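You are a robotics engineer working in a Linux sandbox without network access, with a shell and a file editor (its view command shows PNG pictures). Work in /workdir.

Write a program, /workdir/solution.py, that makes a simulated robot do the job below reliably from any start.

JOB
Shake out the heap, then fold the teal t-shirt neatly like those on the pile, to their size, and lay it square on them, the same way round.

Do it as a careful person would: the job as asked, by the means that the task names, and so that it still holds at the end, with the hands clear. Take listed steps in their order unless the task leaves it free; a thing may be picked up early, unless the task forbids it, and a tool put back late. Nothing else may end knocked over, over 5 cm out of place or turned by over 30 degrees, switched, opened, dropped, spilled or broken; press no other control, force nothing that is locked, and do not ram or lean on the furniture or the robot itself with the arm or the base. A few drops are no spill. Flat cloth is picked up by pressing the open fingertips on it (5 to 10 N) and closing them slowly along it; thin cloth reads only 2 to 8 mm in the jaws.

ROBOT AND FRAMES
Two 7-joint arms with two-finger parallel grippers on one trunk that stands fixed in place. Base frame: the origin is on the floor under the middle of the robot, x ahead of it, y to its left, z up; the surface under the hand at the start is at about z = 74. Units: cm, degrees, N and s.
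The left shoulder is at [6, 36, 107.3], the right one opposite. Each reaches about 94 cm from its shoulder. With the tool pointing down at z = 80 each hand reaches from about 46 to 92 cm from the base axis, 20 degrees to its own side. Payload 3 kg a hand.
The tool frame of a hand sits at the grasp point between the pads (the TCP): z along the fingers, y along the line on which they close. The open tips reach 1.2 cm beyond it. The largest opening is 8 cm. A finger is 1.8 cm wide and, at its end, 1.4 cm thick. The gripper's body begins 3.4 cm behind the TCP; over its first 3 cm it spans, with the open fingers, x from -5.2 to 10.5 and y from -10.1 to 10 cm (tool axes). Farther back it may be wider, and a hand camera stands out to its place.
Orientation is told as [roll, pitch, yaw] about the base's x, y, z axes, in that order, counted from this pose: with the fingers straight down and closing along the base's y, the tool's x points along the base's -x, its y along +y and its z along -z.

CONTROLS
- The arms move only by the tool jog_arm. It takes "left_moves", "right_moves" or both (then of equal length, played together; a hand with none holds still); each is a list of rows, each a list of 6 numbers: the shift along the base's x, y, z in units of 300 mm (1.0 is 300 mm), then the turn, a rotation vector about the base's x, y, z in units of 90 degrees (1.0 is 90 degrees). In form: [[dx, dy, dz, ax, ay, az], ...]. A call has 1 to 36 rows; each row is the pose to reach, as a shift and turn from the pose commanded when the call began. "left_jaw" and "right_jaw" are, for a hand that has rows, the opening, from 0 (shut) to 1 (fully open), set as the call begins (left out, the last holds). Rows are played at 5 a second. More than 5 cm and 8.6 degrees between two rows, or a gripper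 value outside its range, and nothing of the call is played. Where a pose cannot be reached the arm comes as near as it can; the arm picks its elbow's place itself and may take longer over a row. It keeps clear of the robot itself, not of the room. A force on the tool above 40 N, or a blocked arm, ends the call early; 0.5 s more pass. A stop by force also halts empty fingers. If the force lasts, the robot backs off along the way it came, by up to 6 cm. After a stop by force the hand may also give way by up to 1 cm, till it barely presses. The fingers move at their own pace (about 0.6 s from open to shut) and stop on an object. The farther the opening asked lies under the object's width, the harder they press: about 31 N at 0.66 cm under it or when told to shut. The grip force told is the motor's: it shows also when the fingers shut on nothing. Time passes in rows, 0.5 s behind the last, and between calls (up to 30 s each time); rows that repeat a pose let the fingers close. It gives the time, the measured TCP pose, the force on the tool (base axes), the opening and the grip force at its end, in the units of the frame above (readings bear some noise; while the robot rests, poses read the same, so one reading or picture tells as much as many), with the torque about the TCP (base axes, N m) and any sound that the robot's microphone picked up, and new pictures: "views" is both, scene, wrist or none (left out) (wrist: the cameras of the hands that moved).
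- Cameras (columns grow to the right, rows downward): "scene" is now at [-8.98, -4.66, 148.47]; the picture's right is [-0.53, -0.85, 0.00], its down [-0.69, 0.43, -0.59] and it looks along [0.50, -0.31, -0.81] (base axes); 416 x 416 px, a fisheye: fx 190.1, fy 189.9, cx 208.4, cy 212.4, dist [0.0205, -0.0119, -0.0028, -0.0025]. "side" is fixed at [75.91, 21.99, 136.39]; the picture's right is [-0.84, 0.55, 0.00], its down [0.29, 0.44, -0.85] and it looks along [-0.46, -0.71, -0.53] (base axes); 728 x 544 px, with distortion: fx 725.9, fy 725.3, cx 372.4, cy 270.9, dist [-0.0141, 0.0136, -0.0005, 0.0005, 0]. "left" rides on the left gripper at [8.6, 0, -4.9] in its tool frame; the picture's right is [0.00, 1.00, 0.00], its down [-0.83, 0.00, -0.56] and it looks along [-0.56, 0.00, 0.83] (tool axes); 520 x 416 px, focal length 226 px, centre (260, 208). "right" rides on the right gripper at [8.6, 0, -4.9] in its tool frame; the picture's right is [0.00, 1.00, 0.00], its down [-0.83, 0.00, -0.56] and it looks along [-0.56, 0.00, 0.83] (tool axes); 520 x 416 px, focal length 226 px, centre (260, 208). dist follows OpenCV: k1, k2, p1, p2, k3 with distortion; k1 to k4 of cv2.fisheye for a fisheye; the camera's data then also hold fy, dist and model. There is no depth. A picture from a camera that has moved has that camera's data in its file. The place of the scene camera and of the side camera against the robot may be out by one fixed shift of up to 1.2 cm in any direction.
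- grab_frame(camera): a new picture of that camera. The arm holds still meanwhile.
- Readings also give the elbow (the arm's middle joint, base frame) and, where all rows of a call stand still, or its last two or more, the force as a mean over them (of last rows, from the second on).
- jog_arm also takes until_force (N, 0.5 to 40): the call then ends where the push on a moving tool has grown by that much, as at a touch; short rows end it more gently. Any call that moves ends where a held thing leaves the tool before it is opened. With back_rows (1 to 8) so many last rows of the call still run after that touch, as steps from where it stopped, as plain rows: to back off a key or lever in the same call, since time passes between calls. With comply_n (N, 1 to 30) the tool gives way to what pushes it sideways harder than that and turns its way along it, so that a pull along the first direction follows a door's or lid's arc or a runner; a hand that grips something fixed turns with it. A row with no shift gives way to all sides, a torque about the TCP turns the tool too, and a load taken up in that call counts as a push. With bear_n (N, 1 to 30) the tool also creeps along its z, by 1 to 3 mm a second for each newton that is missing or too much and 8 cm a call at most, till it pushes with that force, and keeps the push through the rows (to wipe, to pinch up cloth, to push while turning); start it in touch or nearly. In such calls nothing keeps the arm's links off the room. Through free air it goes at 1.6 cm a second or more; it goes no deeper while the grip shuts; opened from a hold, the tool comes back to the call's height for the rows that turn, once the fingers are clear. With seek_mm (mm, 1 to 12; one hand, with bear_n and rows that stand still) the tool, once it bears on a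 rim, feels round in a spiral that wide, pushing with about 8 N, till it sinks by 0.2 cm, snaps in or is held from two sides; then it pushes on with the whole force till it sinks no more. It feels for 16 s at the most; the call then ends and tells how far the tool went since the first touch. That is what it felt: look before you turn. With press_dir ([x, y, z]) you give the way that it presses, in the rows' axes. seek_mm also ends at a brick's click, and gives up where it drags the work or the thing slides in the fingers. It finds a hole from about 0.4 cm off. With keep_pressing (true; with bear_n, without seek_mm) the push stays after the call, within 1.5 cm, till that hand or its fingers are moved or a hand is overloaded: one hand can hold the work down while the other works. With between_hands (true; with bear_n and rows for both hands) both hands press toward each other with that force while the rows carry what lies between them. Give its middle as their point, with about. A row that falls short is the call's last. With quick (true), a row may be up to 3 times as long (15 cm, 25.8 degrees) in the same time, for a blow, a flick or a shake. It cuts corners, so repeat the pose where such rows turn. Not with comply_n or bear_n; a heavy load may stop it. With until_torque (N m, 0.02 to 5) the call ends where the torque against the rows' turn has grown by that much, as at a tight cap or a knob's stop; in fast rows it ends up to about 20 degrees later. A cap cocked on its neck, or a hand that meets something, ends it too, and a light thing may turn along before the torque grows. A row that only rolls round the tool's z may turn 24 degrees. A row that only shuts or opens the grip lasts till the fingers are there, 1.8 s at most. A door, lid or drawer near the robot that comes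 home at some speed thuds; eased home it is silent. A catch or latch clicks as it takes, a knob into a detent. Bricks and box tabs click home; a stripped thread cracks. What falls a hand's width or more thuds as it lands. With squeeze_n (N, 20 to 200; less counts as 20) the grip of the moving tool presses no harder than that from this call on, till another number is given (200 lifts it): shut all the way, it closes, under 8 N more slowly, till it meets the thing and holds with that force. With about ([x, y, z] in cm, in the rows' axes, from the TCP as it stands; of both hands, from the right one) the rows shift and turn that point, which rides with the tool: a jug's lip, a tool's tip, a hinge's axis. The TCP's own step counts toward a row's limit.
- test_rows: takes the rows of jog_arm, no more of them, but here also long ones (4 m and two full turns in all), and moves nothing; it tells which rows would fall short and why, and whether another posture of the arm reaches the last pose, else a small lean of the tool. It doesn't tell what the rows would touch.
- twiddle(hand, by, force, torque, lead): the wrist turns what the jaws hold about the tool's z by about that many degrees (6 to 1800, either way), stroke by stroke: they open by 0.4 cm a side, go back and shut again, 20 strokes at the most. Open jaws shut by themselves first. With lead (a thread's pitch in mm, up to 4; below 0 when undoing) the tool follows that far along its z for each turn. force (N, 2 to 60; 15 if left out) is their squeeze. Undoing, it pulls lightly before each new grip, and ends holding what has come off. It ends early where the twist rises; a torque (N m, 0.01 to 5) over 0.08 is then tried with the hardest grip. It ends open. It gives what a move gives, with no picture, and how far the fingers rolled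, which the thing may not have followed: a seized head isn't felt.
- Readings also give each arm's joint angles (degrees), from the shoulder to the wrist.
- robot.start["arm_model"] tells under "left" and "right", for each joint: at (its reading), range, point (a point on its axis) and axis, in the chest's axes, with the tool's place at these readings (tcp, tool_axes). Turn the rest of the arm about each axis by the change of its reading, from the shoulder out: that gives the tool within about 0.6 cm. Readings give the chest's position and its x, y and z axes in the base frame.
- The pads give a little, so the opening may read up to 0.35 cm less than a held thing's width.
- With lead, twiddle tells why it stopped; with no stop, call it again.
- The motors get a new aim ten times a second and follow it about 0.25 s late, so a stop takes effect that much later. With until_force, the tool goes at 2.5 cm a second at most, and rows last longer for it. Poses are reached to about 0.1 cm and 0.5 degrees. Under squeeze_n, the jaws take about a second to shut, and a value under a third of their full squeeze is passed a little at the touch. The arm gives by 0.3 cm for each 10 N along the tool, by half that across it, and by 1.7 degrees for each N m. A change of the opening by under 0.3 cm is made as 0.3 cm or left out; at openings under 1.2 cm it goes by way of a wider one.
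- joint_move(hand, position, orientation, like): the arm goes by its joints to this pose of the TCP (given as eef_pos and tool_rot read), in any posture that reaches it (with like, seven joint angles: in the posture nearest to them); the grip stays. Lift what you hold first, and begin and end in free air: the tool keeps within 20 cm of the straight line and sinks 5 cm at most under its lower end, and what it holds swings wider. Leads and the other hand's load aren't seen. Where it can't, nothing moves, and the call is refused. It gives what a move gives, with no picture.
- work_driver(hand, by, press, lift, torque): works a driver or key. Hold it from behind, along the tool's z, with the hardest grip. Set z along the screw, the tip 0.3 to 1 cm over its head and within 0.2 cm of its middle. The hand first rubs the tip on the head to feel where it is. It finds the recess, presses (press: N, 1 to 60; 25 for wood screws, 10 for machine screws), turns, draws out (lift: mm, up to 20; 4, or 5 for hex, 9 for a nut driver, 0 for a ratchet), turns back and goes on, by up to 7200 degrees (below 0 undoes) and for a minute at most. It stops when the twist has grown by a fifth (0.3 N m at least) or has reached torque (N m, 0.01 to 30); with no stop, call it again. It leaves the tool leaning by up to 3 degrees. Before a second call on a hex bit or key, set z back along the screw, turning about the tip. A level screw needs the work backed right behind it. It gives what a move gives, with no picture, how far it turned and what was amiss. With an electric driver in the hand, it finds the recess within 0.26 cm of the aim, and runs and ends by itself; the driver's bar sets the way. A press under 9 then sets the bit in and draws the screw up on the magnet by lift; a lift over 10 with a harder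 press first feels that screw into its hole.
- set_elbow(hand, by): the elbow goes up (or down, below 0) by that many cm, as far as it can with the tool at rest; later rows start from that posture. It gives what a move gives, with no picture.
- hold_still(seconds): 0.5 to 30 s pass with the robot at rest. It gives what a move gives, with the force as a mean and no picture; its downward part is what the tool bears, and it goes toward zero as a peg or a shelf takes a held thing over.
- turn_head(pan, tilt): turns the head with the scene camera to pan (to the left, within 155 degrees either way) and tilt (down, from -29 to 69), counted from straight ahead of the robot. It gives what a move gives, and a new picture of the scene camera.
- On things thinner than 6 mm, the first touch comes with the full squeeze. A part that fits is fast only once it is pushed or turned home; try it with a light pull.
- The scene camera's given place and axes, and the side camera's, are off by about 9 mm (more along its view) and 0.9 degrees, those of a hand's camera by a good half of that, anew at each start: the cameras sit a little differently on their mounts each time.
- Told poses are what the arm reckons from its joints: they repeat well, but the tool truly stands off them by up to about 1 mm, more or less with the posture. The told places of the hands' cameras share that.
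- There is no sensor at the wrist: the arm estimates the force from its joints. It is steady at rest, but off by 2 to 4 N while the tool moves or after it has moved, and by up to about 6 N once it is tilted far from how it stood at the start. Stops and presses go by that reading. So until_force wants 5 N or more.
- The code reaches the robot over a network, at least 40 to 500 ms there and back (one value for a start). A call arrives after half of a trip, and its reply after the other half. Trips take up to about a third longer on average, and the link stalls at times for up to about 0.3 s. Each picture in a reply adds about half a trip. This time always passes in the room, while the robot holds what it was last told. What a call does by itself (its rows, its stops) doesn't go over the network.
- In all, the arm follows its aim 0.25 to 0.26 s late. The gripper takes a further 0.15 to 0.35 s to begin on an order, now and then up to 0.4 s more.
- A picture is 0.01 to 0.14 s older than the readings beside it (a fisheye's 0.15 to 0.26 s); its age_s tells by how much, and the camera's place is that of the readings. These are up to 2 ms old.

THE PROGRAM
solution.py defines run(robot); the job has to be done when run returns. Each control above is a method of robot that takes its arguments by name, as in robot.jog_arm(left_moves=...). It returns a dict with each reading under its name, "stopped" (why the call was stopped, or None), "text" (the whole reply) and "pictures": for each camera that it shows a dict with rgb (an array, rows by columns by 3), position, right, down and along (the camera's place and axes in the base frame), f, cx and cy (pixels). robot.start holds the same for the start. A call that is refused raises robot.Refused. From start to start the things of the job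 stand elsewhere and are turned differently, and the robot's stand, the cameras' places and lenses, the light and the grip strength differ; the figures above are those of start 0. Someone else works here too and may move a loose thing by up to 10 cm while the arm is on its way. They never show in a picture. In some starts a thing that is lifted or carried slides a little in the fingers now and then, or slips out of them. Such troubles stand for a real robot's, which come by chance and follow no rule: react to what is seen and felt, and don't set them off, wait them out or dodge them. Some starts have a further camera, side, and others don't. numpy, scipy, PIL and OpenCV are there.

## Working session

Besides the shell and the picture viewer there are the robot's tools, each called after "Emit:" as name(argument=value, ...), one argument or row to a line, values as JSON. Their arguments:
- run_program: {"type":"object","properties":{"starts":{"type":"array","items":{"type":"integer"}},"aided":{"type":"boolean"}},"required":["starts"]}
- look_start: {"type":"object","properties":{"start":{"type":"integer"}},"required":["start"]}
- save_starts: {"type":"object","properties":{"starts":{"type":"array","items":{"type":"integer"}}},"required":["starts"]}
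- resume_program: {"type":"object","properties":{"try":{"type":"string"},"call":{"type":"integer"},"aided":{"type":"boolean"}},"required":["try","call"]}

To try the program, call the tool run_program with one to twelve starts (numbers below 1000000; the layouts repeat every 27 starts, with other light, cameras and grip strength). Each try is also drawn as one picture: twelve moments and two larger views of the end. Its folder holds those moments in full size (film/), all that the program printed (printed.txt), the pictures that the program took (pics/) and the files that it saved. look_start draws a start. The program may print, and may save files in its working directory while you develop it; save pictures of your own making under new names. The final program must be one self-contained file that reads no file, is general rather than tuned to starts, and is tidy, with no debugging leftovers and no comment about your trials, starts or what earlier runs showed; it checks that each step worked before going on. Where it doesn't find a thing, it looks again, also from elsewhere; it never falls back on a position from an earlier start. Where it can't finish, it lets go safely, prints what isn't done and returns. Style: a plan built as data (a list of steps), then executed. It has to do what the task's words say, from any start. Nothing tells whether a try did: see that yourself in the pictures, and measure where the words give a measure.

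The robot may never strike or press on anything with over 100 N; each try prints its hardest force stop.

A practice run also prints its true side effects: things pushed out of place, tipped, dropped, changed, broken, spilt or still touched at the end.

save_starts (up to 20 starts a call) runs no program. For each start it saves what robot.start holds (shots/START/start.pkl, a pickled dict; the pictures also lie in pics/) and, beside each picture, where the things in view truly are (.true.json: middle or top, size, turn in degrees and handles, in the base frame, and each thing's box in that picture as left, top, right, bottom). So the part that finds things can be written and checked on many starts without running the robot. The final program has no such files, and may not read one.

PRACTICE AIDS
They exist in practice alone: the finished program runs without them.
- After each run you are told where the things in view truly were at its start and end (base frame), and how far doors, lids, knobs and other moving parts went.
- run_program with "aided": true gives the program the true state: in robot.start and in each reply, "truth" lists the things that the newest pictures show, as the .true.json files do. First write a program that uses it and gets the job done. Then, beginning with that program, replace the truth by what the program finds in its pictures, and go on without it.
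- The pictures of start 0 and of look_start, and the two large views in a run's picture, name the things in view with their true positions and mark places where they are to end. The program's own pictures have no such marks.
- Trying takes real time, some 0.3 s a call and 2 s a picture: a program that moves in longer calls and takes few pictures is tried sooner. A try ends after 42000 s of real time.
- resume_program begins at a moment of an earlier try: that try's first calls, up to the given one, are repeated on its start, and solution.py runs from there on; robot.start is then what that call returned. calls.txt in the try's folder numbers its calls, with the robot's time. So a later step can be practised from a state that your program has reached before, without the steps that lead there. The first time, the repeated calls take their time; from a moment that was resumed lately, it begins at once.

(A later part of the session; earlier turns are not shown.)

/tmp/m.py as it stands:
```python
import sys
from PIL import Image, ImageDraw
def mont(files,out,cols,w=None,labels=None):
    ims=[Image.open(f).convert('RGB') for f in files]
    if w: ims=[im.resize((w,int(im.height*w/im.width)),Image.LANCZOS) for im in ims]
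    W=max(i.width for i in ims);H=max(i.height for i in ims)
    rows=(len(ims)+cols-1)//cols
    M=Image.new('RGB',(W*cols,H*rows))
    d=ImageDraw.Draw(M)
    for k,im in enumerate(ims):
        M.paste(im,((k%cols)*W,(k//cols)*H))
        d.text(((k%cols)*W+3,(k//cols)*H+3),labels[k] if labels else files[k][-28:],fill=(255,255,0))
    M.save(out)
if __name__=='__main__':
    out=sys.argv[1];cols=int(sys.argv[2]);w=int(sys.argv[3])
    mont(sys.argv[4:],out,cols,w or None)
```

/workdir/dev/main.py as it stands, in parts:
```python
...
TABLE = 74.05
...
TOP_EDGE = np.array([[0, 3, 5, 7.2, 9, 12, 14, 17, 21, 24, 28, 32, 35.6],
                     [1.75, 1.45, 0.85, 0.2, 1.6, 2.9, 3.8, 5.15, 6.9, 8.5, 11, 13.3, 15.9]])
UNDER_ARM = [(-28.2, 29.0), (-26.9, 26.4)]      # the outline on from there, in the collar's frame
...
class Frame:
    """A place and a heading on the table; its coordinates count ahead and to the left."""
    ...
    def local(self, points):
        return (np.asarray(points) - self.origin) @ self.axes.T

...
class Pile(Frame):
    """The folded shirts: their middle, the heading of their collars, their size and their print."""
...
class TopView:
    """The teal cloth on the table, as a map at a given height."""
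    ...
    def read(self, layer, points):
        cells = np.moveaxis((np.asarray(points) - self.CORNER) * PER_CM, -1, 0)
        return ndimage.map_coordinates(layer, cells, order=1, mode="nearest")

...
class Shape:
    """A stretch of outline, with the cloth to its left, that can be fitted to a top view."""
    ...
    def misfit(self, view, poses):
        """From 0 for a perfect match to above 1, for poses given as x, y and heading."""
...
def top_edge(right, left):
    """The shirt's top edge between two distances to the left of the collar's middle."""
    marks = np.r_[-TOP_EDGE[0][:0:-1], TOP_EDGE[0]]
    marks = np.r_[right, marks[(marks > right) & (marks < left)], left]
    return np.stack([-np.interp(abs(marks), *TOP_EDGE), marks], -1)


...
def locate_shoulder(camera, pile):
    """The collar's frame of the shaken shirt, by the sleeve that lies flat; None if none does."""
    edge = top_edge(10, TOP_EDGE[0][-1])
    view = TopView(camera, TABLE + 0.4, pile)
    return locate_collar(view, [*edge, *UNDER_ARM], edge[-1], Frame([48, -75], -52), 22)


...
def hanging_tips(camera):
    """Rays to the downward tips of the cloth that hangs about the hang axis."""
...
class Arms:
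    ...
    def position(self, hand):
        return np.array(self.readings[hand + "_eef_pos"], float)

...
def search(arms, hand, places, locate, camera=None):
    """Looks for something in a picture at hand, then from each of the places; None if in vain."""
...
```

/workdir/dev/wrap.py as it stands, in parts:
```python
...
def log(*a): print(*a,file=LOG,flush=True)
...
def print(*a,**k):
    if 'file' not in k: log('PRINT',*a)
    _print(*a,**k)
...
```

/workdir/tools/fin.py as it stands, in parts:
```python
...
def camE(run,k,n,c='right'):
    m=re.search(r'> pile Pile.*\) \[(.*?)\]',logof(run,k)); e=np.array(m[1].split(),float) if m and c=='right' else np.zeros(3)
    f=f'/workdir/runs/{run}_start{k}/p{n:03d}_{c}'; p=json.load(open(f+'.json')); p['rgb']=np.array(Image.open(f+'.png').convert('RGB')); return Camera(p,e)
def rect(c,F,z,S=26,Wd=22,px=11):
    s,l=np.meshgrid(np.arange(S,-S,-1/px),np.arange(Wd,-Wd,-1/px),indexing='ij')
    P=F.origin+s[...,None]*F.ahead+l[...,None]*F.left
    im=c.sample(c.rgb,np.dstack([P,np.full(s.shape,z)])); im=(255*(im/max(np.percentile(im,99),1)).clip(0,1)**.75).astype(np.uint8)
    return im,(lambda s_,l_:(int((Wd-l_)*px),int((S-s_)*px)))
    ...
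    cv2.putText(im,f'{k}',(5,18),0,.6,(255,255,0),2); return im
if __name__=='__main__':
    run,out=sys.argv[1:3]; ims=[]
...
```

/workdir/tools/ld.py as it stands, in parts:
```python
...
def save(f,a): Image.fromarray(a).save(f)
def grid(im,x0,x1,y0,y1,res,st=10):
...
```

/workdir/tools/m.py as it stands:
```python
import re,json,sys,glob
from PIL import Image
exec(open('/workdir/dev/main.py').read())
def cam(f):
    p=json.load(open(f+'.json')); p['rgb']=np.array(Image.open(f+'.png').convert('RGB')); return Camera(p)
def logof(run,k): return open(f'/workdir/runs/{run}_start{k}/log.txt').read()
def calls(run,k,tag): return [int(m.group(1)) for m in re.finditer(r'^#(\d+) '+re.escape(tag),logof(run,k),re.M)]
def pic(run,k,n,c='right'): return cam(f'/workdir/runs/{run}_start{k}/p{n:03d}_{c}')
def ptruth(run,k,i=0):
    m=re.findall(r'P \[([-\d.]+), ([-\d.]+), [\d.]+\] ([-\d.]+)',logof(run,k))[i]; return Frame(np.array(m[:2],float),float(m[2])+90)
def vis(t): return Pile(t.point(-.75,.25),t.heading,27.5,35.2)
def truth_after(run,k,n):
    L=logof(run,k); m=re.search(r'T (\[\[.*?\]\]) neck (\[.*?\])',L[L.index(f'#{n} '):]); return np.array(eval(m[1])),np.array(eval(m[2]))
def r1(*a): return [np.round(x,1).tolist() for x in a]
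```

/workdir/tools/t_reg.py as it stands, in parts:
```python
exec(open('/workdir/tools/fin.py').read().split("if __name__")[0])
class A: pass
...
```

```bash
cd /workdir && cat > tools/story.py <<'E'
# usage: story.py run k... : compact account of a run
import re,sys,numpy as np
run=sys.argv[1]
for k in sys.argv[2:]:
    print('=====',k); L=open(f'/workdir/runs/{run}_start{k}/log.txt').read().split('\n'); cur=None
    for i,l in enumerate(L):
        m=re.match(r'#(\d+) (\S+) t=([\d.]+) w=(\d+) (.*?)\| l (\[.*?\]) F.*? o([\d.]+) \| r (\[.*?\]) F.*? o([\d.]+)',l)
        if m:
            cur=m; T=None
            for x in L[i+1:i+5]:
                if x.startswith('#'): break
                t=re.match(r'    T (\[\[.*?\]\]) neck (\[.*?\]) open ([\d.]+)',x)
                if t: T=np.vstack([eval(t[1]),eval(t[2])])
            lp,rp=np.array(eval(m[6])),np.array(eval(m[8]))
            if m[5].strip(): print(' ',m[1],m[2],'STOP',lp.round(),rp.round())
            if T is not None and (m[2] in('catch_corner:shut','hang_up') ):
                N='h0 h1 s0 s1 nk'.split(); d=lambda p:(lambda v:f'{N[v.argmin()]}+{v.min():.0f}')(np.linalg.norm(T-p,axis=1))
                print(' ',m[1],m[2],'R',d(rp),m[9],'L',d(lp),m[7],'span %.0f'%np.linalg.norm(lp-rp),'drops',(rp[2]-T[:,2]).round())
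            elif ':shut' in m[2]: print(' ',m[1],m[2],lp.round(),m[7],rp.round(),m[9])
        elif l.startswith('PRINT') or 'locate_tips' in l or 'lowest' in l or 'locate_chest' in l or 'locate_collar' in l or 'tauten' in l or 'Error' in l: print('   ',cur[1],l.strip()[:130])
E
python tools/story.py 033 7 208 17 9
```

```text
===== 7
    6 > locate_tips ['([ 52.7 -51.7],-111.4)', '([ 69.1 -34.8],28.5)', '([ 51.4 -33.7],152.0)']
  9 pinch<pick_up:shut [ 40.  24. 116.] 7.96 [ 53. -52.  75.] 0.66
  10 hang_up R s0+2 0.66 L h0+31 7.96 span 65 drops [71. 48.  2. 59. 25.]
    12 > locate_lowest_tip [ 45.7 -16.9  96.1]
  14 catch_corner:shut R s0+2 0.66 L h0+5 0.39 span 66 drops [70. 48.  2. 59. 25.]
    17 > locate_collar ([ 46.2 -74.6],-53.7)
  20 pinch<spread:shut [ 36. -18.  92.] 0.39 [ 56. -58.  75.] 0.55
    22 > tauten 57.3
    24 > locate_collar ([ 55.5 -72.7],-89.1)
    24 > locate_chest ['([ 55.5 -72.7],-93.6)', True]
  27 pinch<fold_across:shut [ 39. -35.  76.] 0.47 [ 74. -38.  76.] 0.7
    30 > locate_collar ([ 57.1 -50.1],-89.7)
    30 > locate_chest ['([ 57.1 -50.1],-93.6)', True]
  33 pinch<lift_by_side:shut [ 45. -18.  80.] 0.86 [ 44. -40.  76.] 0.82
    49 PRINT The shirt lies folded on the pile.
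===== 208
    6 > locate_tips ['([ 52.6 -51.4],-119.6)', '([ 69.4 -34.3],28.4)', '([ 51.4 -33. ],150.1)']
  9 pinch<pick_up:shut [ 40.  24. 116.] 7.98 [ 53. -52.  75.] 0.69
  10 hang_up R s0+3 0.68 L h0+35 7.98 span 65 drops [71. 47.  3. 59. 24.]
    12 > locate_lowest_tip [ 41.1 -21.3  95.3]
  14 catch_corner:shut R s0+3 0.68 L h0+4 0.44 span 67 drops [71. 47.  3. 60. 25.]
    15 PRINT Trying to catch its lowest corner: forced drop.
    19 > locate_tips ['([ 48.1 -31.9],5.0)', '([ 28.2 -43.2],-145.9)', '([ 38.5 -48. ],-84.5)']
  20 pinch<pick_up STOP [ 40.  24. 116.] [ 48. -32.  80.]
    20 PRINT Trying to hang the shirt from the right hand: the arm was stopped (stopped in row 10 (right hand): the force on the tool pas
    23 > locate_tips ['([ 48.8 -31.9],4.1)', '([ 28.3 -43.3],-146.6)', '([ 38.3 -48.3],-86.3)']
  24 pinch<pick_up STOP [ 40.  24. 116.] [ 28. -43.  77.]
    24 PRINT Trying to hang the shirt from the right hand: the arm was stopped (stopped in row 11 (right hand): the force on the tool pas
    27 > locate_tips ['([ 48.8 -31.9],3.9)', '([ 28.2 -43.5],-145.1)', '([ 37.7 -48.5],-94.6)']
  30 pinch<pick_up:shut [ 40.  24. 116.] 8.0 [ 38. -49.  76.] 0.75
  31 hang_up R s0+2 0.72 L h1+31 8.0 span 65 drops [65. 41. -0. 57. 28.]
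    33 > locate_lowest_tip [ 44.5 -32.1 101.6]
    36 > locate_lowest_tip [ 40.5 -28.5  95.8]
  38 catch_corner:shut R s0+2 0.73 L s1+3 0.49 span 55 drops [65. 42.  0. 58. 29.]
    41 PRINT Trying to shake it out: the shirt was not held by two opposite corners.
  46 pinch<hand_over:shut [ 40.  24. 116.] 3.59 [ 40. -18.  80.] 1.04
  47 hang_up R h0+4 0.97 L h1+35 3.59 span 65 drops [-0. 34. 64. -4. 31.]
    49 > locate_lowest_tip [ 39.5 -33.2 100.5]
    52 > locate_lowest_tip [ 38.5 -33.8  91.6]
  54 catch_corner:shut R h0+4 0.97 L s0+3 0.27 span 61 drops [ 0. 34. 64. -4. 31.]
    57 PRINT Trying to shake it out: the shirt was not held by two opposite corners.
  62 pinch<hand_over:shut [ 40.  24. 116.] 3.58 [ 40. -18.  79.] 0.77
  63 hang_up R s0+7 0.72 L h1+31 3.58 span 66 drops [71. 48. -6. 63. 29.]
    65 > locate_lowest_tip [ 40.5 -36.3  95.7]
  67 catch_corner:shut R s0+7 0.72 L h0+4 0.29 span 67 drops [70. 48. -6. 63. 29.]
    70 > locate_collar None
    71 > locate_collar None
    71 PRINT Trying to shake it out: no shoulder lies flat.
  77 pinch<hand_over:shut [ 40.  24. 116.] 3.59 [ 40. -18.  79.] 0.49
  78 hang_up R h0+6 0.49 L nk+28 3.59 span 65 drops [-6. 37. 74. 49. 64.]
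    80 > locate_lowest_tip [ 45.7 -30.6  92.3]
  82 catch_corner:shut R h0+6 0.49 L s0+5 0.26 span 70 drops [-6. 37. 74. 49. 64.]
    85 > locate_collar None
    86 > locate_collar None
    86 PRINT Trying to shake it out: no shoulder lies flat.
    88 PRINT Not done: shake it out; spread it face up; fold its hem under; lift it by one side; lay it on the pile with its sides folded
===== 17
    6 > locate_tips ['([ 52.7 -51.6],-117.1)', '([ 69.  -35.1],23.3)', '([ 51.5 -33.8],150.6)']
  9 pinch<pick_up:shut [ 40.  24. 116.] 7.99 [ 53. -52.  75.] 0.65
  10 hang_up R s0+3 0.65 L h0+32 7.99 span 65 drops [70. 47.  2. 58. 24.]
    12 > locate_lowest_tip [ 41.1 -19.9  95.9]
  14 catch_corner:shut R s0+3 0.65 L h0+4 0.4 span 66 drops [70. 47.  2. 59. 24.]
    15 PRINT Trying to catch its lowest corner: forced slip.
  21 pinch<hand_over:shut [ 40.  24. 116.] 3.56 [ 54. -14.  79.] 0.79
  22 hang_up R h0+7 0.76 L nk+28 3.56 span 65 drops [-5. 37. 70. 45. 60.]
    24 > locate_lowest_tip [ 45.7 -23.3  96.5]
  26 catch_corner:shut R h0+7 0.76 L s0+5 0.47 span 65 drops [-5. 37. 70. 45. 60.]
    29 > locate_collar None
    30 > locate_collar None
    30 PRINT Trying to shake it out: no shoulder lies flat.
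  36 pinch<hand_over:shut [ 40.  24. 116.] 3.56 [ 54. -14.  79.] 0.76
  37 hang_up R nk+5 0.68 L s1+36 3.56 span 65 drops [73. 49. -5. 43.  5.]
    39 > locate_lowest_tip [ 46.1 -33.   93.1]
  41 catch_corner:shut R nk+5 0.68 L h0+4 0.4 span 69 drops [73. 49. -5. 43.  5.]
    44 > locate_collar None
    45 > locate_collar None
    45 PRINT Trying to shake it out: no shoulder lies flat.
  51 pinch<hand_over:shut [ 40.  24. 116.] 3.56 [ 54. -14.  79.] 0.5
  52 hang_up R h0+6 0.5 L h1+33 3.56 span 65 drops [-4. 38. 74. 49. 65.]
    54 > locate_lowest_tip [ 43.8 -27.6  92.3]
  56 catch_corner:shut R h0+6 0.5 L s0+5 0.25 span 70 drops [-4. 38. 74. 49. 65.]
    59 > locate_collar None
    60 > locate_collar None
    60 PRINT Trying to shake it out: no shoulder lies flat.
  66 pinch<hand_over:shut [ 40.  24. 116.] 3.64 [ 53. -14.  79.] 0.5
  67 hang_up R s0+4 0.5 L s1+25 3.64 span 65 drops [75. 53. -4. 62. 28.]
    69 > locate_lowest_tip [ 47.2 -32.8  91.1]
  71 catch_corner:shut R s0+4 0.5 L h0+4 0.32 span 71 drops [75. 53. -4. 62. 27.]
    75 > locate_collar ([ 34.5 -74.1],-55.3)
  78 pinch<spread:shut [ 36. -18.  92.] 0.32 [ 45. -57.  75.] 0.47
    82 > tauten 57.3
    84 > locate_collar ([ 56.4 -66.7],-88.6)
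    84 > locate_chest ['([ 56.4 -66.7],-93.7)', True]
  89 pinch<fold_across:shut STOP [ 40. -29.  75.] [ 75. -33.  76.]
  89 pinch<fold_across:shut [ 40. -29.  75.] 3.92 [ 75. -33.  76.] 5.04
  93 pinch<fold_across:shut STOP [ 41. -29.  75.] [ 73. -33.  76.]
  93 pinch<fold_across:shut [ 41. -29.  75.] 4.75 [ 73. -33.  76.] 5.0
  97 pinch<fold_across:shut [ 43. -30.  75.] 0.0 [ 72. -32.  76.] 0.83
    99 PRINT Trying to fold its hem under: the fingers did not get hold of the cloth.
    102 PRINT Not done: fold its hem under; lift it by one side; lay it on the pile with its sides folded under; pat it smooth; check that
  104 profile STOP [ 43. -29.  94.] [ 54. -36.  93.]
    104 PRINT EXC
===== 9
    6 > locate_tips ['([ 52.6 -51.6],-114.8)', '([ 69.4 -34.5],27.3)', '([ 51.5 -33.2],151.9)']
  9 pinch<pick_up:shut [ 40.  24. 116.] 8.01 [ 69. -34.  75.] 0.0
  13 pinch<pick_up:shut STOP [ 40.  24. 116.] [ 69. -35.  75.]
  13 pinch<pick_up:shut [ 40.  24. 116.] 8.01 [ 69. -35.  75.] 3.43
  17 pinch<pick_up:shut STOP [ 40.  24. 116.] [ 69. -35.  75.]
  17 pinch<pick_up:shut [ 40.  24. 116.] 8.01 [ 69. -35.  75.] 7.7
    19 PRINT Trying to hang the shirt from the right hand: the fingers did not get hold of the cloth.
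    22 > locate_tips ['([ 52.8 -51.7],-112.1)', '([ 68.7 -34.7],28.0)', '([ 51.4 -33.1],148.7)']
  25 pinch<pick_up:shut [ 40.  24. 116.] 8.01 [ 51. -33.  76.] 0.8
  26 hang_up R s1+7 0.73 L h1+37 8.01 span 65 drops [30. 52. 54.  5. 31.]
    28 > locate_lowest_tip [ 44.1 -32.5 111. ]
    31 > locate_lowest_tip [ 43.3 -34.9  91.7]
  33 catch_corner:shut R s1+7 0.73 L h1+2 0.38 span 51 drops [29. 50. 53.  7. 31.]
    36 PRINT Trying to shake it out: the shirt was not held by two opposite corners.
  41 pinch<hand_over:shut [ 40.  24. 116.] 3.6 [ 42. -17.  79.] 0.49
  42 hang_up R s0+5 0.49 L h1+27 3.6 span 65 drops [70. 50. -4. 64. 32.]
    44 > locate_lowest_tip [ 38.3 -28.4  96. ]
  46 catch_corner:shut R s0+5 0.49 L h0+5 0.38 span 66 drops [70. 50. -4. 64. 32.]
    49 > locate_collar ([ 50.2 -72.6],-48.2)
  52 pinch<spread:shut [ 36. -18.  92.] 0.38 [ 58. -55.  75.] 0.45
    54 > tauten 57.4
    56 > locate_collar ([ 55.8 -71.3],-92.3)
    56 > locate_chest ['([ 55.8 -71.3],-96.9)', True]
  59 pinch<fold_across:shut [ 41. -33.  76.] 0.42 [ 76. -38.  76.] 0.7
    62 > locate_collar ([ 58.8 -50.3],-87.7)
    62 > locate_chest ['([ 58.8 -50.3],-92.7)', True]
  65 pinch<lift_by_side:shut [ 48. -18.  80.] 0.8 [ 46. -40.  76.] 0.73
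    80 PRINT The shirt lies folded on the pile.
```

```bash
cd /workdir && python tools/story.py 033 19 20 24 | awk '/=====/{p=0;print} /PRINT/{p=1} p'; tail -12 runs/033_start17/log.txt | cut -c1-200
```

```text
===== 19
    42 PRINT Trying to pat it smooth: the arm was stopped (stopped in row 10 (right hand): the force on the tool passed its limit at 46 N
    46 > locate_tips []
    47 > locate_tips []
    48 > locate_tips []
  51 pinch<pick_up:shut [ 40.  24. 116.] 3.55 [ 56. -20.  80.] 0.59
  52 hang_up R nk+9 0.55 L s1+27 3.55 span 65 drops [31. 15. 25. 43.  6.]
    54 > locate_lowest_tip [ 35.4 -30.8 122.3]
    57 > locate_lowest_tip [ 41.7 -27.8  89. ]
  59 catch_corner:shut R nk+11 0.55 L s1+3 0.74 span 42 drops [33. 17. 27. 43.  9.]
    62 PRINT Trying to shake it out: the shirt was not held by two opposite corners.
  67 pinch<hand_over:shut [ 40.  24. 116.] 3.63 [ 40. -18.  79.] 0.74
  68 hang_up R s1+1 0.7 L s0+34 3.63 span 65 drops [ 4. 20. 47. -0. 32.]
    70 > locate_lowest_tip [ 42.2 -30.7 118.9]
    73 > locate_lowest_tip [ 44.  -32.   92.7]
  75 catch_corner:shut R s1+1 0.7 L s0+4 0.39 span 42 drops [ 2. 18. 45.  1. 29.]
    78 PRINT Trying to shake it out: the shirt was not held by two opposite corners.
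    80 PRINT Not done: shake it out; spread it face up; fold its hem under; lift it by one side; lay it on the pile with its sides folded
===== 20
    47 PRINT Trying to check that it lies neatly: forced redo.
    50 > locate_tips []
    51 > locate_tips []
    52 > locate_tips []
  55 pinch<pick_up:shut [ 40.  24. 116.] 3.57 [ 57. -16.  80.] 0.38
  56 hang_up R nk+9 0.38 L s1+28 3.57 span 65 drops [71. 64. 23. 43.  6.]
    58 > locate_lowest_tip [ 40.2 -28.2  95.1]
  60 catch_corner:shut R nk+9 0.38 L h0+5 0.24 span 67 drops [71. 64. 24. 43.  6.]
    63 > locate_collar ([ 35.4 -65.2],-53.4)
  66 pinch<spread:shut [ 36. -18.  92.] 0.24 [ 45. -48.  76.] 0.38
  68 tauten<lay_sideways STOP [ 36.  -5. 134.] [ 20. -55. 129.]
    68 > tauten 53.0
    70 > locate_collar None
    70 > locate_chest None
    71 > locate_collar None
    71 > locate_chest None
    71 PRINT Trying to spread it face up: the shirt does not lie flat.
    71 PRINT Not done: spread it face up; fold its hem under; lift it by one side; lay it on the pile with its sides folded under; pat it
===== 24
    48 PRINT Trying to check that it lies neatly: forced redo.
    51 > locate_tips []
    52 > locate_tips []
    53 > locate_tips []
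  56 pinch<pick_up:shut [ 40.  24. 116.] 3.6 [ 60. -20.  80.] 1.27
  57 hang_up R h1+4 1.2 L s1+31 3.6 span 65 drops [24. -2.  9. 33.  2.]
    59 > locate_lowest_tip None
    62 > locate_lowest_tip [ 47.6 -21.2 108. ]
    65 > locate_lowest_tip [ 46.2 -23.1  91. ]
  67 catch_corner:shut R h1+4 1.2 L s1+2 0.38 span 36 drops [28.  1. 12. 37.  3.]
    70 PRINT Trying to shake it out: the shirt was not held by two opposite corners.
    72 PRINT Not done: shake it out; spread it face up; fold its hem under; lift it by one side; lay it on the pile with its sides folded
                        ~~~~~~~^^^^^^^^
  File "solution.py", line 1133, in profile
    Motion(arms,'right').rise(20).play()
    ~~~~~~~~~~~~~~~~~~~~~~~~~~~~~~~~~~^^
  File "solution.py", line 596, in play
    self.arms.follow(rows, jaw, options)
    ~~~~~~~~~~~~~~~~^^^^^^^^^^^^^^^^^^^^
  File "solution.py", line 505, in follow
    raise Setback(f"the arm was stopped ({self.readings['stopped']})")
<run_path>.Setback: the arm was stopped (stopped in row 3 (left hand): the force on the tool passed its limit at 40 N (the readings are from after the stop) (hand on the other arm); the commanded pose

PRINT EXC
```

```bash
cd /workdir && grep "^#\|SHORT" runs/033_start9/log.txt | sed -n 7,19p | cut -c1-250 | sed 's/| l .* | r/| r/'; echo; grep "^#\|SHORT" runs/033_start17/log.txt | sed -n 84,104p | cut -c1-250; echo;  grep "^#\|SHORT" runs/033_start213/log.txt | sed -n 30,42p | cut -c1-250; grep -n "^8[5-9]\|^9[0-3]" runs/033_start17/calls.txt | cut -c1-420
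```

```text
#7 pinch<pick_up t=19.6 w=47  | r [69.37, -34.36, 76.36] F[-0.7, 0.8, 0.2] o7.98
#8 pinch<pick_up:press t=21.9 w=172  | r [69.43, -34.44, 75.24] F[-3.3, 0.2, 7.2] o7.98
#9 pinch<pick_up:shut t=23.8 w=172  | r [69.28, -34.43, 75.24] F[-4.4, 2.4, 6.9] o0.0
#10 pinch<pick_up:press t=26.4 w=152  | r [69.39, -34.41, 75.26] F[-0.6, 0.7, 7.8] o7.98
#11 pinch<pick_up t=27.7 w=87  | r [69.35, -34.45, 76.12] F[-0.3, 0.7, 2.1] o7.98
#12 pinch<pick_up:press t=30.0 w=117  | r [69.43, -34.48, 75.23] F[-4.5, 1.0, 12.0] o7.98
#13 pinch<pick_up:shut t=31.2 w=53 stopped in row 1 (right hand): the force on the tool passed its limit  | r [69.46, -34.61, 75.25] F[-1.2, 2.9, 2.6] o3.43
#14 pinch<pick_up:press t=33.4 w=100  | r [69.54, -34.64, 75.24] F[-1.5, -0.8, 8.8] o7.98
#15 pinch<pick_up t=34.7 w=67  | r [69.28, -34.49, 75.93] F[-1.1, 1.8, 1.0] o8.01
#16 pinch<pick_up:press t=37.0 w=143  | r [69.31, -34.53, 75.23] F[-3.3, 0.2, 13.4] o7.98
#17 pinch<pick_up:shut t=38.1 w=65 stopped in row 1 (right hand): the force on the tool passed its limit  | r [69.36, -34.52, 75.25] F[-0.9, 1.5, 0.9] o7.7
#18 pinch<pick_up:press t=40.0 w=118  | r [69.46, -34.59, 75.26] F[-3.2, -0.5, 13.4] o7.98
#19 pinch<pick_up t=41.4 w=85  | r [69.21, -34.42, 75.8] F[-1.5, 0.9, 1.0] o8.01

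#83 lay_sideways<spread t=261.3 w=197  | l [76.0, -3.89, 82.38] F[-0.6, -0.9, -1.2] o0.32 | r [72.48, -60.56, 76.76] F[0.5, 2.8, 2.2] o0.43
#84 look_down<lay_sideways t=265.7 w=95  | l [40.06, 24.01, 116.12] F[-0.2, 0.9, -0.4] o3.64 | r [51.3, -53.57, 124.06] F[1.9, -0.3, 1.1] o3.64
#85 pinch<fold_across t=270.2 w=8  | l [39.51, -6.56, 98.0] F[-0.7, 1.0, -0.1] o7.99 | r [67.63, -38.86, 96.42] F[1.7, 2.3, 2.8] o7.99
   SHORT ['left hand out of reach, approached as far as the arm can: row 5 (row 5: the arm would meet the other arm; short by 7.9 cm and 3.0 degrees)']
#86 clear_elbow<pinch:set_elbow t=271.7 w=2  | l [39.55, -6.59, 98.0] F[0.2, 0.9, 0.1] o7.99 | r [67.59, -38.92, 96.4] F[1.4, 1.0, 2.1] o7.99
#87 pinch<fold_across t=274.2 w=29  | l [39.22, -29.31, 76.68] F[0.4, 1.0, -0.4] o7.99 | r [74.61, -32.64, 76.62] F[1.9, 0.7, 2.5] o7.99
#88 pinch<fold_across:press t=276.6 w=79  | l [39.6, -29.42, 75.39] F[-2.4, 2.3, 7.9] o7.96 | r [74.86, -32.62, 76.0] F[0.8, 0.7, 7.3] o7.96
#89 pinch<fold_across:shut t=277.9 w=47 stopped in row 1 (left hand): the force on the tool passed its limit a | l [39.68, -29.32, 75.42] F[-0.1, 0.9, 0.2] o3.92 | r [74.96, -32.63, 76.06] F[2.8, -0.1, 4.4] o5.04
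#90 pinch<fold_across:press t=280.9 w=98  | l [39.71, -29.51, 75.39] F[-0.9, -1.7, 6.9] o7.92 | r [75.0, -32.65, 75.93] F[1.8, 0.1, 8.1] o7.92
#91 pinch<fold_across t=282.6 w=46  | l [40.78, -29.39, 76.25] F[-1.1, 1.8, -0.3] o7.96 | r [73.15, -32.56, 76.33] F[0.9, -0.7, 1.8] o7.96
#92 pinch<fold_across:press t=284.9 w=81  | l [40.98, -29.36, 75.39] F[-4.1, 5.6, 9.5] o7.96 | r [73.37, -32.48, 75.9] F[-0.1, -0.8, 9.8] o7.96
#93 pinch<fold_across:shut t=286.2 w=36 stopped in row 1 (left hand): the force on the tool passed its limit a | l [40.99, -29.3, 75.42] F[-0.1, 1.3, -0.2] o4.75 | r [73.45, -32.56, 76.01] F[1.4, -0.1, 5.1] o5.0
#94 pinch<fold_across:press t=289.0 w=76  | l [41.04, -29.55, 75.39] F[-2.6, -1.4, 11.0] o7.96 | r [73.57, -32.56, 75.91] F[-0.4, 0.7, 10.3] o7.99
#95 pinch<fold_across t=290.8 w=53  | l [42.38, -29.37, 76.01] F[0.0, 0.5, 0.0] o7.99 | r [71.61, -32.45, 76.34] F[1.5, 0.0, 3.2] o7.99
#96 pinch<fold_across:press t=293.1 w=65  | l [42.53, -29.56, 75.39] F[-3.3, 1.4, 12.1] o7.99 | r [71.84, -32.44, 75.8] F[0.2, -1.5, 12.0] o7.99
#97 pinch<fold_across:shut t=298.8 w=159  | l [42.58, -29.54, 75.39] F[-2.8, 3.3, 11.5] o0.0 | r [71.9, -32.4, 75.76] F[1.9, -0.1, 12.4] o0.83
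#98 pinch<fold_across:press t=301.6 w=88  | l [42.48, -29.94, 75.37] F[-0.8, -7.2, 12.0] o7.88 | r [71.9, -32.39, 75.76] F[0.8, 0.9, 13.5] o0.83
#99 pinch<fold_across t=303.0 w=49  | l [43.88, -29.25, 75.86] F[0.6, 0.0, -0.7] o7.99 | r [71.91, -32.39, 75.75] F[-0.4, 1.1, 14.3] o0.83
#100 give_up t=305.5 w=87  | l [43.92, -29.26, 75.79] F[0.3, 0.5, -1.5] o7.99 | r [49.82, -62.03, 87.34] F[2.5, 1.8, 0.0] o0.79
#101 give_up t=308.2 w=118  | l [42.66, -29.19, 93.63] F[0.9, 0.8, -0.5] o7.99 | r [49.87, -62.0, 87.33] F[2.8, 2.2, 0.7] o0.79
#102 give_up t=312.1 w=69  | l [42.64, -29.21, 93.6] F[0.9, 0.6, -0.5] o7.99 | r [49.84, -62.07, 105.36] F[0.6, -0.1, 2.0] o7.99

#30 look_down<fold_across t=96.5 w=182  | l [35.91, 13.96, 110.03] F[-0.3, -0.4, -0.5] o3.6 | r [61.14, -34.05, 120.01] F[1.0, 0.7, 1.5] o3.56
#31 pinch<lift_by_side t=99.7 w=69  | l [45.94, -12.12, 80.49] F[0.8, -0.1, 1.7] o7.99 | r [43.06, -37.24, 76.63] F[0.4, 2.7, 0.8] o7.99
#32 pinch<lift_by_side:press t=101.8 w=229  | l [45.94, -12.14, 79.74] F[0.1, 1.8, 7.5] o7.99 | r [43.07, -37.21, 75.72] F[-1.7, 1.7, 7.3] o7.99
#33 pinch<lift_by_side:shut t=104.8 w=247  | l [46.0, -12.24, 79.72] F[-0.6, 2.1, 9.6] o0.91 | r [43.16, -37.22, 75.66] F[0.7, -2.2, 8.1] o0.48
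#34 pinch<lift_by_side:press t=107.7 w=181  | l [46.0, -12.23, 79.73] F[-0.5, 1.9, 9.8] o0.91 | r [43.14, -37.21, 75.62] F[-2.5, 0.9, 7.5] o7.95
#35 pinch<lift_by_side t=109.2 w=122  | l [46.0, -12.23, 79.72] F[-0.2, 1.2, 9.9] o0.91 | r [43.18, -35.51, 76.62] F[-0.9, -0.1, 2.9] o7.98
#36 pinch<lift_by_side:press t=111.4 w=147  | l [46.0, -12.23, 79.73] F[0.8, 1.6, 8.7] o0.91 | r [43.24, -35.48, 75.84] F[-1.7, -0.8, 9.7] o7.97
#37 pinch<lift_by_side:shut t=114.1 w=336  | l [46.0, -12.23, 79.73] F[1.1, 1.7, 8.1] o0.91 | r [43.28, -35.46, 75.82] F[1.5, 0.4, 10.5] o0.78
#38 lift_by_side t=120.0 w=720  | l [36.34, -18.42, 128.5] F[1.2, 1.7, -0.3] o0.81 | r [60.68, -20.85, 128.64] F[-0.6, 1.8, 0.3] o0.76
#39 lay_on_pile t=124.2 w=423  | l [38.72, 6.36, 103.62] F[1.9, 0.8, 0.1] o0.8 | r [63.07, 4.13, 103.55] F[0.6, -0.1, 1.3] o0.76
#40 lay_on_pile t=127.8 w=408  | l [36.57, -20.23, 81.02] F[1.7, 1.2, 3.7] o0.78 | r [60.21, -22.45, 81.07] F[0.6, 0.1, 1.6] o0.76
#41 look_down<lay_on_pile t=132.7 w=203  | l [31.97, 24.05, 111.96] F[-0.9, 0.2, 1.0] o3.58 | r [54.18, -11.97, 117.94] F[-0.5, 1.4, -0.2] o3.56
#42 smooth t=136.0 w=72  | l [32.01, 24.07, 111.93] F[0.5, 1.6, 1.0] o3.58 | r [61.05, -21.86, 80.37] F[-1.3, 1.6, 2.0] o3.56
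85:85 265.7 s jog_arm
86:86 270.2 s jog_arm
87:87 271.7 s set_elbow
88:88 274.2 s jog_arm
89:89 276.6 s jog_arm
90:90 277.9 s jog_arm
91:91 280.9 s jog_arm
92:92 282.6 s jog_arm
93:93 284.9 s jog_arm
```

```bash
cd /workdir && cat > tools/maps.py <<'E'
# usage: maps.py out run:k:n ... : top views in the base frame with true corners and the hands
exec(open('/workdir/tools/fin.py').read().split("if __name__")[0])
ims=[]
for a in sys.argv[2:]:
    run,k,n=a.split(':'); k=int(k); n=int(n); c=camE(run,k,n); G=Frame([58,-46],0)
    im,xy=rect(c,G,74.5,38,54,4.4); im=im.copy(); P=lambda p:xy(*G.local(p[:2]))
    try:
        cs,neck=truth_after(run,k,n)
        for p,t in zip([*cs,neck],'h0 h1 s0 s1 nk'.split()): cv2.circle(im,P(p),3,(255,0,255),-1); cv2.putText(im,t,P(p),0,.45,(255,0,0),1)
    except Exception as x: pass
    cv2.putText(im,a,(5,18),0,.6,(255,255,0),2); ims.append(im)
while len(ims)%4 and len(ims)>4: ims.append(ims[0]*0)
Image.fromarray(np.vstack([np.hstack(ims[i:i+4]) for i in range(0,len(ims),4)])).save(sys.argv[1])
E
python tools/maps.py /tmp/n15.png 033:7:17 033:7:24 033:17:29 033:17:44 033:17:59 033:17:75 033:17:84 033:208:70 033:208:85 033:20:63 033:20:70 033:9:49 033:208:41 033:208:57 033:208:19 033:9:6
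```

```text
Traceback (most recent call last):
  File "/workdir/tools/maps.py", line 5, in <module>
    run,k,n=a.split(':'); k=int(k); n=int(n); c=camE(run,k,n); G=Frame([58,-46],0)
                                                ~~~~^^^^^^^^^
  File "<string>", line 5, in camE
FileNotFoundError: [Errno 2] No such file or directory: '/workdir/runs/033_start17/p075_right.json'
```

View /tmp/n15.png

```text
The path /tmp/n15.png does not exist. Please provide a valid path.
```

```bash
cd /workdir && python tools/maps.py /tmp/n15.png 033:7:17 033:7:24 033:17:29 033:17:44 033:17:59 033:17:74 033:17:84 033:208:70 033:208:85 033:20:63 033:20:70 033:9:49 033:208:41 033:208:57 033:208:19 033:9:6
```

```text
(no output)
```

View /tmp/n15.png

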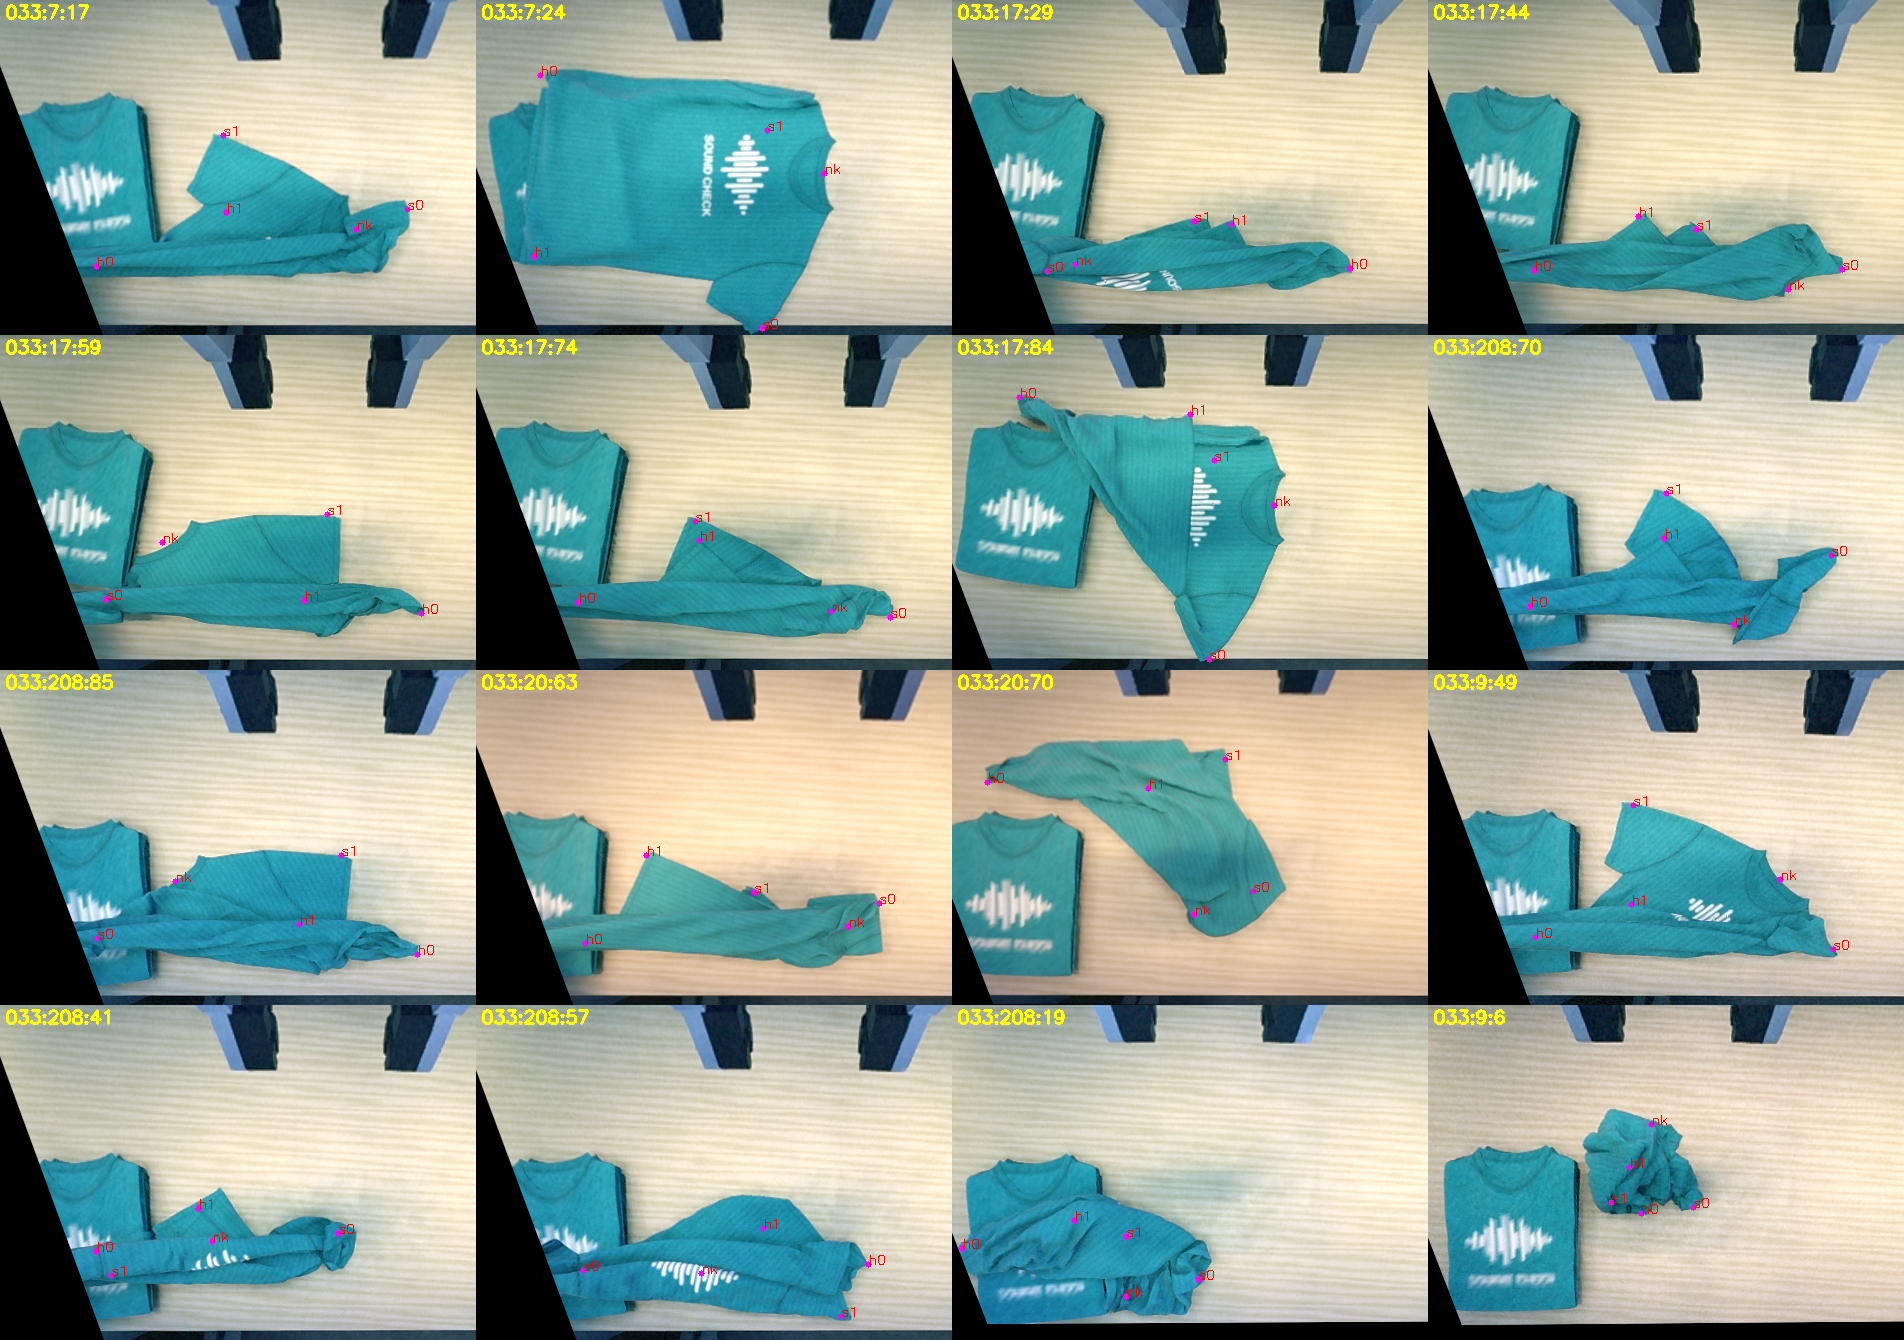

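```bash
cd /workdir && cat > /tmp/t2.py <<'E'
exec(open('/workdir/tools/fin.py').read().split("if __name__")[0])
edge=top_edge(10,TOP_EDGE[0][-1]); sh=Shape([*edge,*UNDER_ARM])
for d in sorted(glob.glob('/workdir/runs/03[013]_start*')):
    run,k=re.search(r'(\d+)_start(\d+)',d).groups(); k=int(k); t=ptruth(run,k); pile=Pile(t.origin,t.heading,27.6,35.7); out=[]
    for n in calls(run,k,'look_down<shake_out'):
        c=camE(run,k,n); v=TopView(c,TABLE+.4,pile); f=locate_shoulder(c,pile)
        ev=np.sqrt(np.linalg.eigvalsh(np.cov(v.grid[v.mask].T)))
        out.append(f"{n}:{'-' if f is None else '%.2f'%sh.misfit(v,[*f.origin,f.heading])} a{v.area:.0f} e{ev[1]/ev[0]:.1f}")
    v=TopView(camE(run,k,6),TABLE+.7,pile); ev=np.sqrt(np.linalg.eigvalsh(np.cov(v.grid[v.mask].T)))
    print(run,k,f'heap a{v.area:.0f} e{ev[1]/ev[0]:.1f} |',' | '.join(out))
E
python /tmp/t2.py; for d in runs/033_start{213,9,5,23,10,7,15,20,24}; do echo -n "$d "; grep -A2 "^#[0-9]* \(smooth\|look_down<lay_on\)" $d/log.txt | grep -o "r \[[^]]*\] F\[[^]]*\]\|top [0-9.]*" | sed 's/r \[.*F\[.*, \(.*\)\]/F\1/' | tr '\n' ' ' | sed 's/top //g'; echo; done
```

```text
030 0 heap a439 e1.2 | 17:0.19 a1209 e1.9
030 1 heap a444 e1.2 | 17:0.18 a1183 e1.8
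030 13 heap a439 e1.2 | 17:0.19 a1173 e1.9
030 15 heap a451 e1.2 | 17:0.20 a1168 e1.9
030 17 heap a426 e1.2 | 17:0.18 a1195 e1.9
030 18 heap a433 e1.2 | 17:0.15 a1209 e1.9
030 19 heap a445 e1.2 | 17:0.17 a1123 e1.8
030 23 heap a441 e1.2 | 17:0.19 a1214 e1.9
030 3 heap a434 e1.2 | 17:0.17 a1232 e1.8
030 4 heap a434 e1.2 | 17:0.18 a1219 e1.9
030 7 heap a437 e1.2 | 17:0.17 a1210 e1.8
030 9 heap a441 e1.2 | 17:0.18 a1200 e1.8
031 1 heap a441 e1.2 | 17:0.17 a1208 e1.9
031 13 heap a439 e1.2 | 17:0.19 a1179 e2.0
031 15 heap a450 e1.2 | 17:0.17 a1173 e1.8
031 17 heap a425 e1.2 | 17:0.16 a1215 e1.8 | 18:0.16 a1227 e1.8
031 18 heap a432 e1.2 | 17:0.16 a1210 e2.0
031 19 heap a442 e1.2 | 17:0.19 a1149 e1.9
031 2 heap a431 e1.2 | 17:0.18 a1184 e1.7
031 21 heap a433 e1.2 | 17:0.17 a1229 e2.0
031 23 heap a441 e1.2 | 17:0.19 a1171 e1.8
031 4 heap a435 e1.2 | 17:0.17 a1248 e1.8
031 7 heap a436 e1.2 | 17:0.16 a1138 e1.8
031 9 heap a440 e1.2 | 17:0.17 a1181 e1.7
runs/033_start213 F-0.2 82.8 F2.0 82.8 F2.2 82.8 F4.6 82.8 F4.6 82.8 F1.3 82.6 F4.1 81.3 F4.5 81.4 F2.5 81.4 F1.7 81.3 
runs/033_start9 F0.6 82.3 F2.8 82.3 F3.8 82.3 F4.1 82.4 F11.4 82.4 F2.5 82.3 F5.5 81.5 F7.5 81.6 F7.6 81.6 F5.3 81.6 
runs/033_start5 F-0.9 82.8 F2.2 82.8 F5.9 82.8 F9.2 83.0 F16.9 82.8 F1.3 82.8 F6.8 81.2 F10.4 81.2 F8.1 81.6 F7.4 81.6 
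runs/033_start23 F-0.5 82.7 F1.2 82.7 F2.1 82.8 F1.1 82.9 F2.8 82.5 F1.2 82.4 F3.6 82.0 F2.5 82.0 F3.4 82.0 F3.0 82.0 F1.4 82.0 F1.4 82.0 F0.6 82.0 F1.3 82.0 
runs/033_start10 F-1.5 83.5 F0.4 83.5 F1.5 83.5 F0.8 83.6 F1.8 83.5 F0.7 83.4 F2.4 81.3 F3.3 82.5 F1.7 82.4 F2.5 82.4 F1.7 82.4 F1.3 82.4 F1.2 82.4 F2.1 82.4 
runs/033_start7 F-2.0 F-2.3 F-2.2 82.5 F-0.3 82.5 F2.2 82.5 F1.5 82.5 F4.8 82.5 F1.2 82.2 F3.0 81.9 F4.0 81.9 F1.5 81.9 F1.6 81.9 
runs/033_start15 F-0.4 82.6 F3.3 82.7 F2.9 82.7 F1.5 82.7 F1.0 82.7 F2.5 82.5 F1.7 81.7 F2.5 81.7 F0.9 81.7 F1.6 81.7 
runs/033_start20 F-0.8 82.5 F2.0 82.5 F2.9 82.5 F3.2 82.6 F4.3 82.5 F2.4 82.4 F4.5 81.9 F2.7 82.0 F3.5 81.9 F2.1 81.8 
runs/033_start24 F0.7 83.5 F3.1 83.5 F3.4 83.6 F5.0 83.6 F3.2 83.5 F1.9 83.3 F1.2 82.1 F3.3 82.4 F3.0 82.6 F2.1 82.6 Traceback (most recent call last):
  File "/tmp/t2.py", line 9, in <module>
    v=TopView(camE(run,k,6),TABLE+.7,pile); ev=np.sqrt(np.linalg.eigvalsh(np.cov(v.grid[v.mask].T)))
              ~~~~^^^^^^^^^
  File "<string>", line 5, in camE
FileNotFoundError: [Errno 2] No such file or directory: '/workdir/runs/033_start10/p006_right.json'
```

```bash
cd /workdir && sed -i "s/camE(run,k,6)/camE(run,k,calls(run,k,'look_down<pick_up')[0])/; s/03\[013\]/033/" /tmp/t2.py && python /tmp/t2.py; grep -h "SHORT" runs/033_start*/log.txt | cut -c1-170 | sed 's/row [0-9]*//g; s/short by.*//' | sort | uniq -c; grep -B3 "SHORT" runs/033_start{10,7,23,15,5,213}/log.txt | grep "#\|SHORT" | cut -c1-260
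```

```text
033 10 heap a441 e1.2 | 18:0.19 a1183 e1.8
033 15 heap a451 e1.2 | 17:0.17 a1180 e1.9
033 17 heap a426 e1.2 | 29:- a636 e4.3 | 30:- a755 e5.1 | 44:- a798 e4.3 | 45:- a854 e4.9 | 59:- a1153 e2.2 | 60:- a1274 e2.6 | 74:0.23 a939 e2.7
033 19 heap a442 e1.2 | 17:0.18 a1182 e1.7 | 62:- a391 e1.7 | 78:- a541 e2.2
033 20 heap a431 e1.2 | 17:0.19 a1224 e1.9 | 63:0.34 a945 e3.4
033 208 heap a448 e1.2 | 41:- a610 e2.5 | 57:- a1022 e1.9 | 70:- a916 e1.9 | 71:- a922 e1.9 | 85:- a1104 e1.9 | 86:- a1111 e1.9
033 213 heap a443 e1.2 | 17:0.18 a1261 e1.7
033 23 heap a442 e1.2 | 17:0.18 a1196 e1.8
033 24 heap a432 e1.2 | 18:0.16 a1204 e1.8 | 70:- a527 e1.5
033 5 heap a435 e1.2 | 17:0.16 a1205 e1.9
033 7 heap a434 e1.2 | 17:0.17 a1118 e1.8
033 9 heap a440 e1.2 | 36:0.38 a854 e1.6 | 49:0.24 a1286 e1.6
      2    SHORT ['left hand out of reach, approached as far as the arm can:  (: the arm is stretched; 
      2    SHORT ['left hand out of reach, approached as far as the arm can:  (: the arm would meet the other arm; 
runs/033_start7/log.txt-#37 look_down<lay_on_pile t=131.8 w=164  | l [43.26, -27.31, 89.88] F[-2.0, 0.9, -1.9] o3.55 | r [65.4, -26.15, 91.23] F[0.2, -2.7, -2.0] o3.59
runs/033_start7/log.txt:   SHORT ['left hand out of reach, approached as far as the arm can: row 9 (row 9: the arm is stretched; short by 2.2 cm and 0.0 degrees)']
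runs/033_start7/log.txt-#38 look_down<lay_on_pile t=132.7 w=4  | l [43.22, -27.16, 91.74] F[-1.4, 1.4, -1.8] o3.55 | r [65.42, -26.15, 92.87] F[2.1, -2.2, -2.3] o3.59
runs/033_start7/log.txt:   SHORT ['left hand out of reach, approached as far as the arm can: row 1 (row 1: the arm is stretched; short by 2.0 cm and 0.0 degrees)']
```

```bash
cd /workdir && cat > /tmp/t3.py <<'E'
exec(open('/workdir/tools/fin.py').read().split("if __name__")[0])
ims=[]
for k,n in ((208,32),(208,33),(208,35),(208,36),(24,58),(24,59),(7,11),(7,12)):
    c=camE('033',k,n,'left'); im=c.rgb.copy()
    def px(p): l=c.axes@(p-c.position); return tuple((l[:2]/l[2]*c.focal+c.centre).astype(int).tolist())
    for r in hanging_tips(c): cv2.circle(im,px(c.position+30*r),6,(255,255,0),1)
    cs,neck=truth_after('033',k,n)
    for p in cs: cv2.circle(im,px(p),3,(255,0,255),-1)
    print(k,n,c.position.round(1)); ims.append(im)
Image.fromarray(np.vstack([np.hstack(ims[i:i+4]) for i in (0,4)])).save('/tmp/n16.png')
E
python /tmp/t3.py
```

```text
208 32 [68.4 -4.2 95.1]
208 33 [54.1  5.4 95. ]
208 35 [68.2 -4.3 95. ]
208 36 [54.2  5.4 95. ]
24 58 [68.5 -4.2 94.9]
24 59 [54.2  5.4 94.9]
7 11 [68.4 -4.1 95.1]
7 12 [54.2  5.6 95. ]
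```

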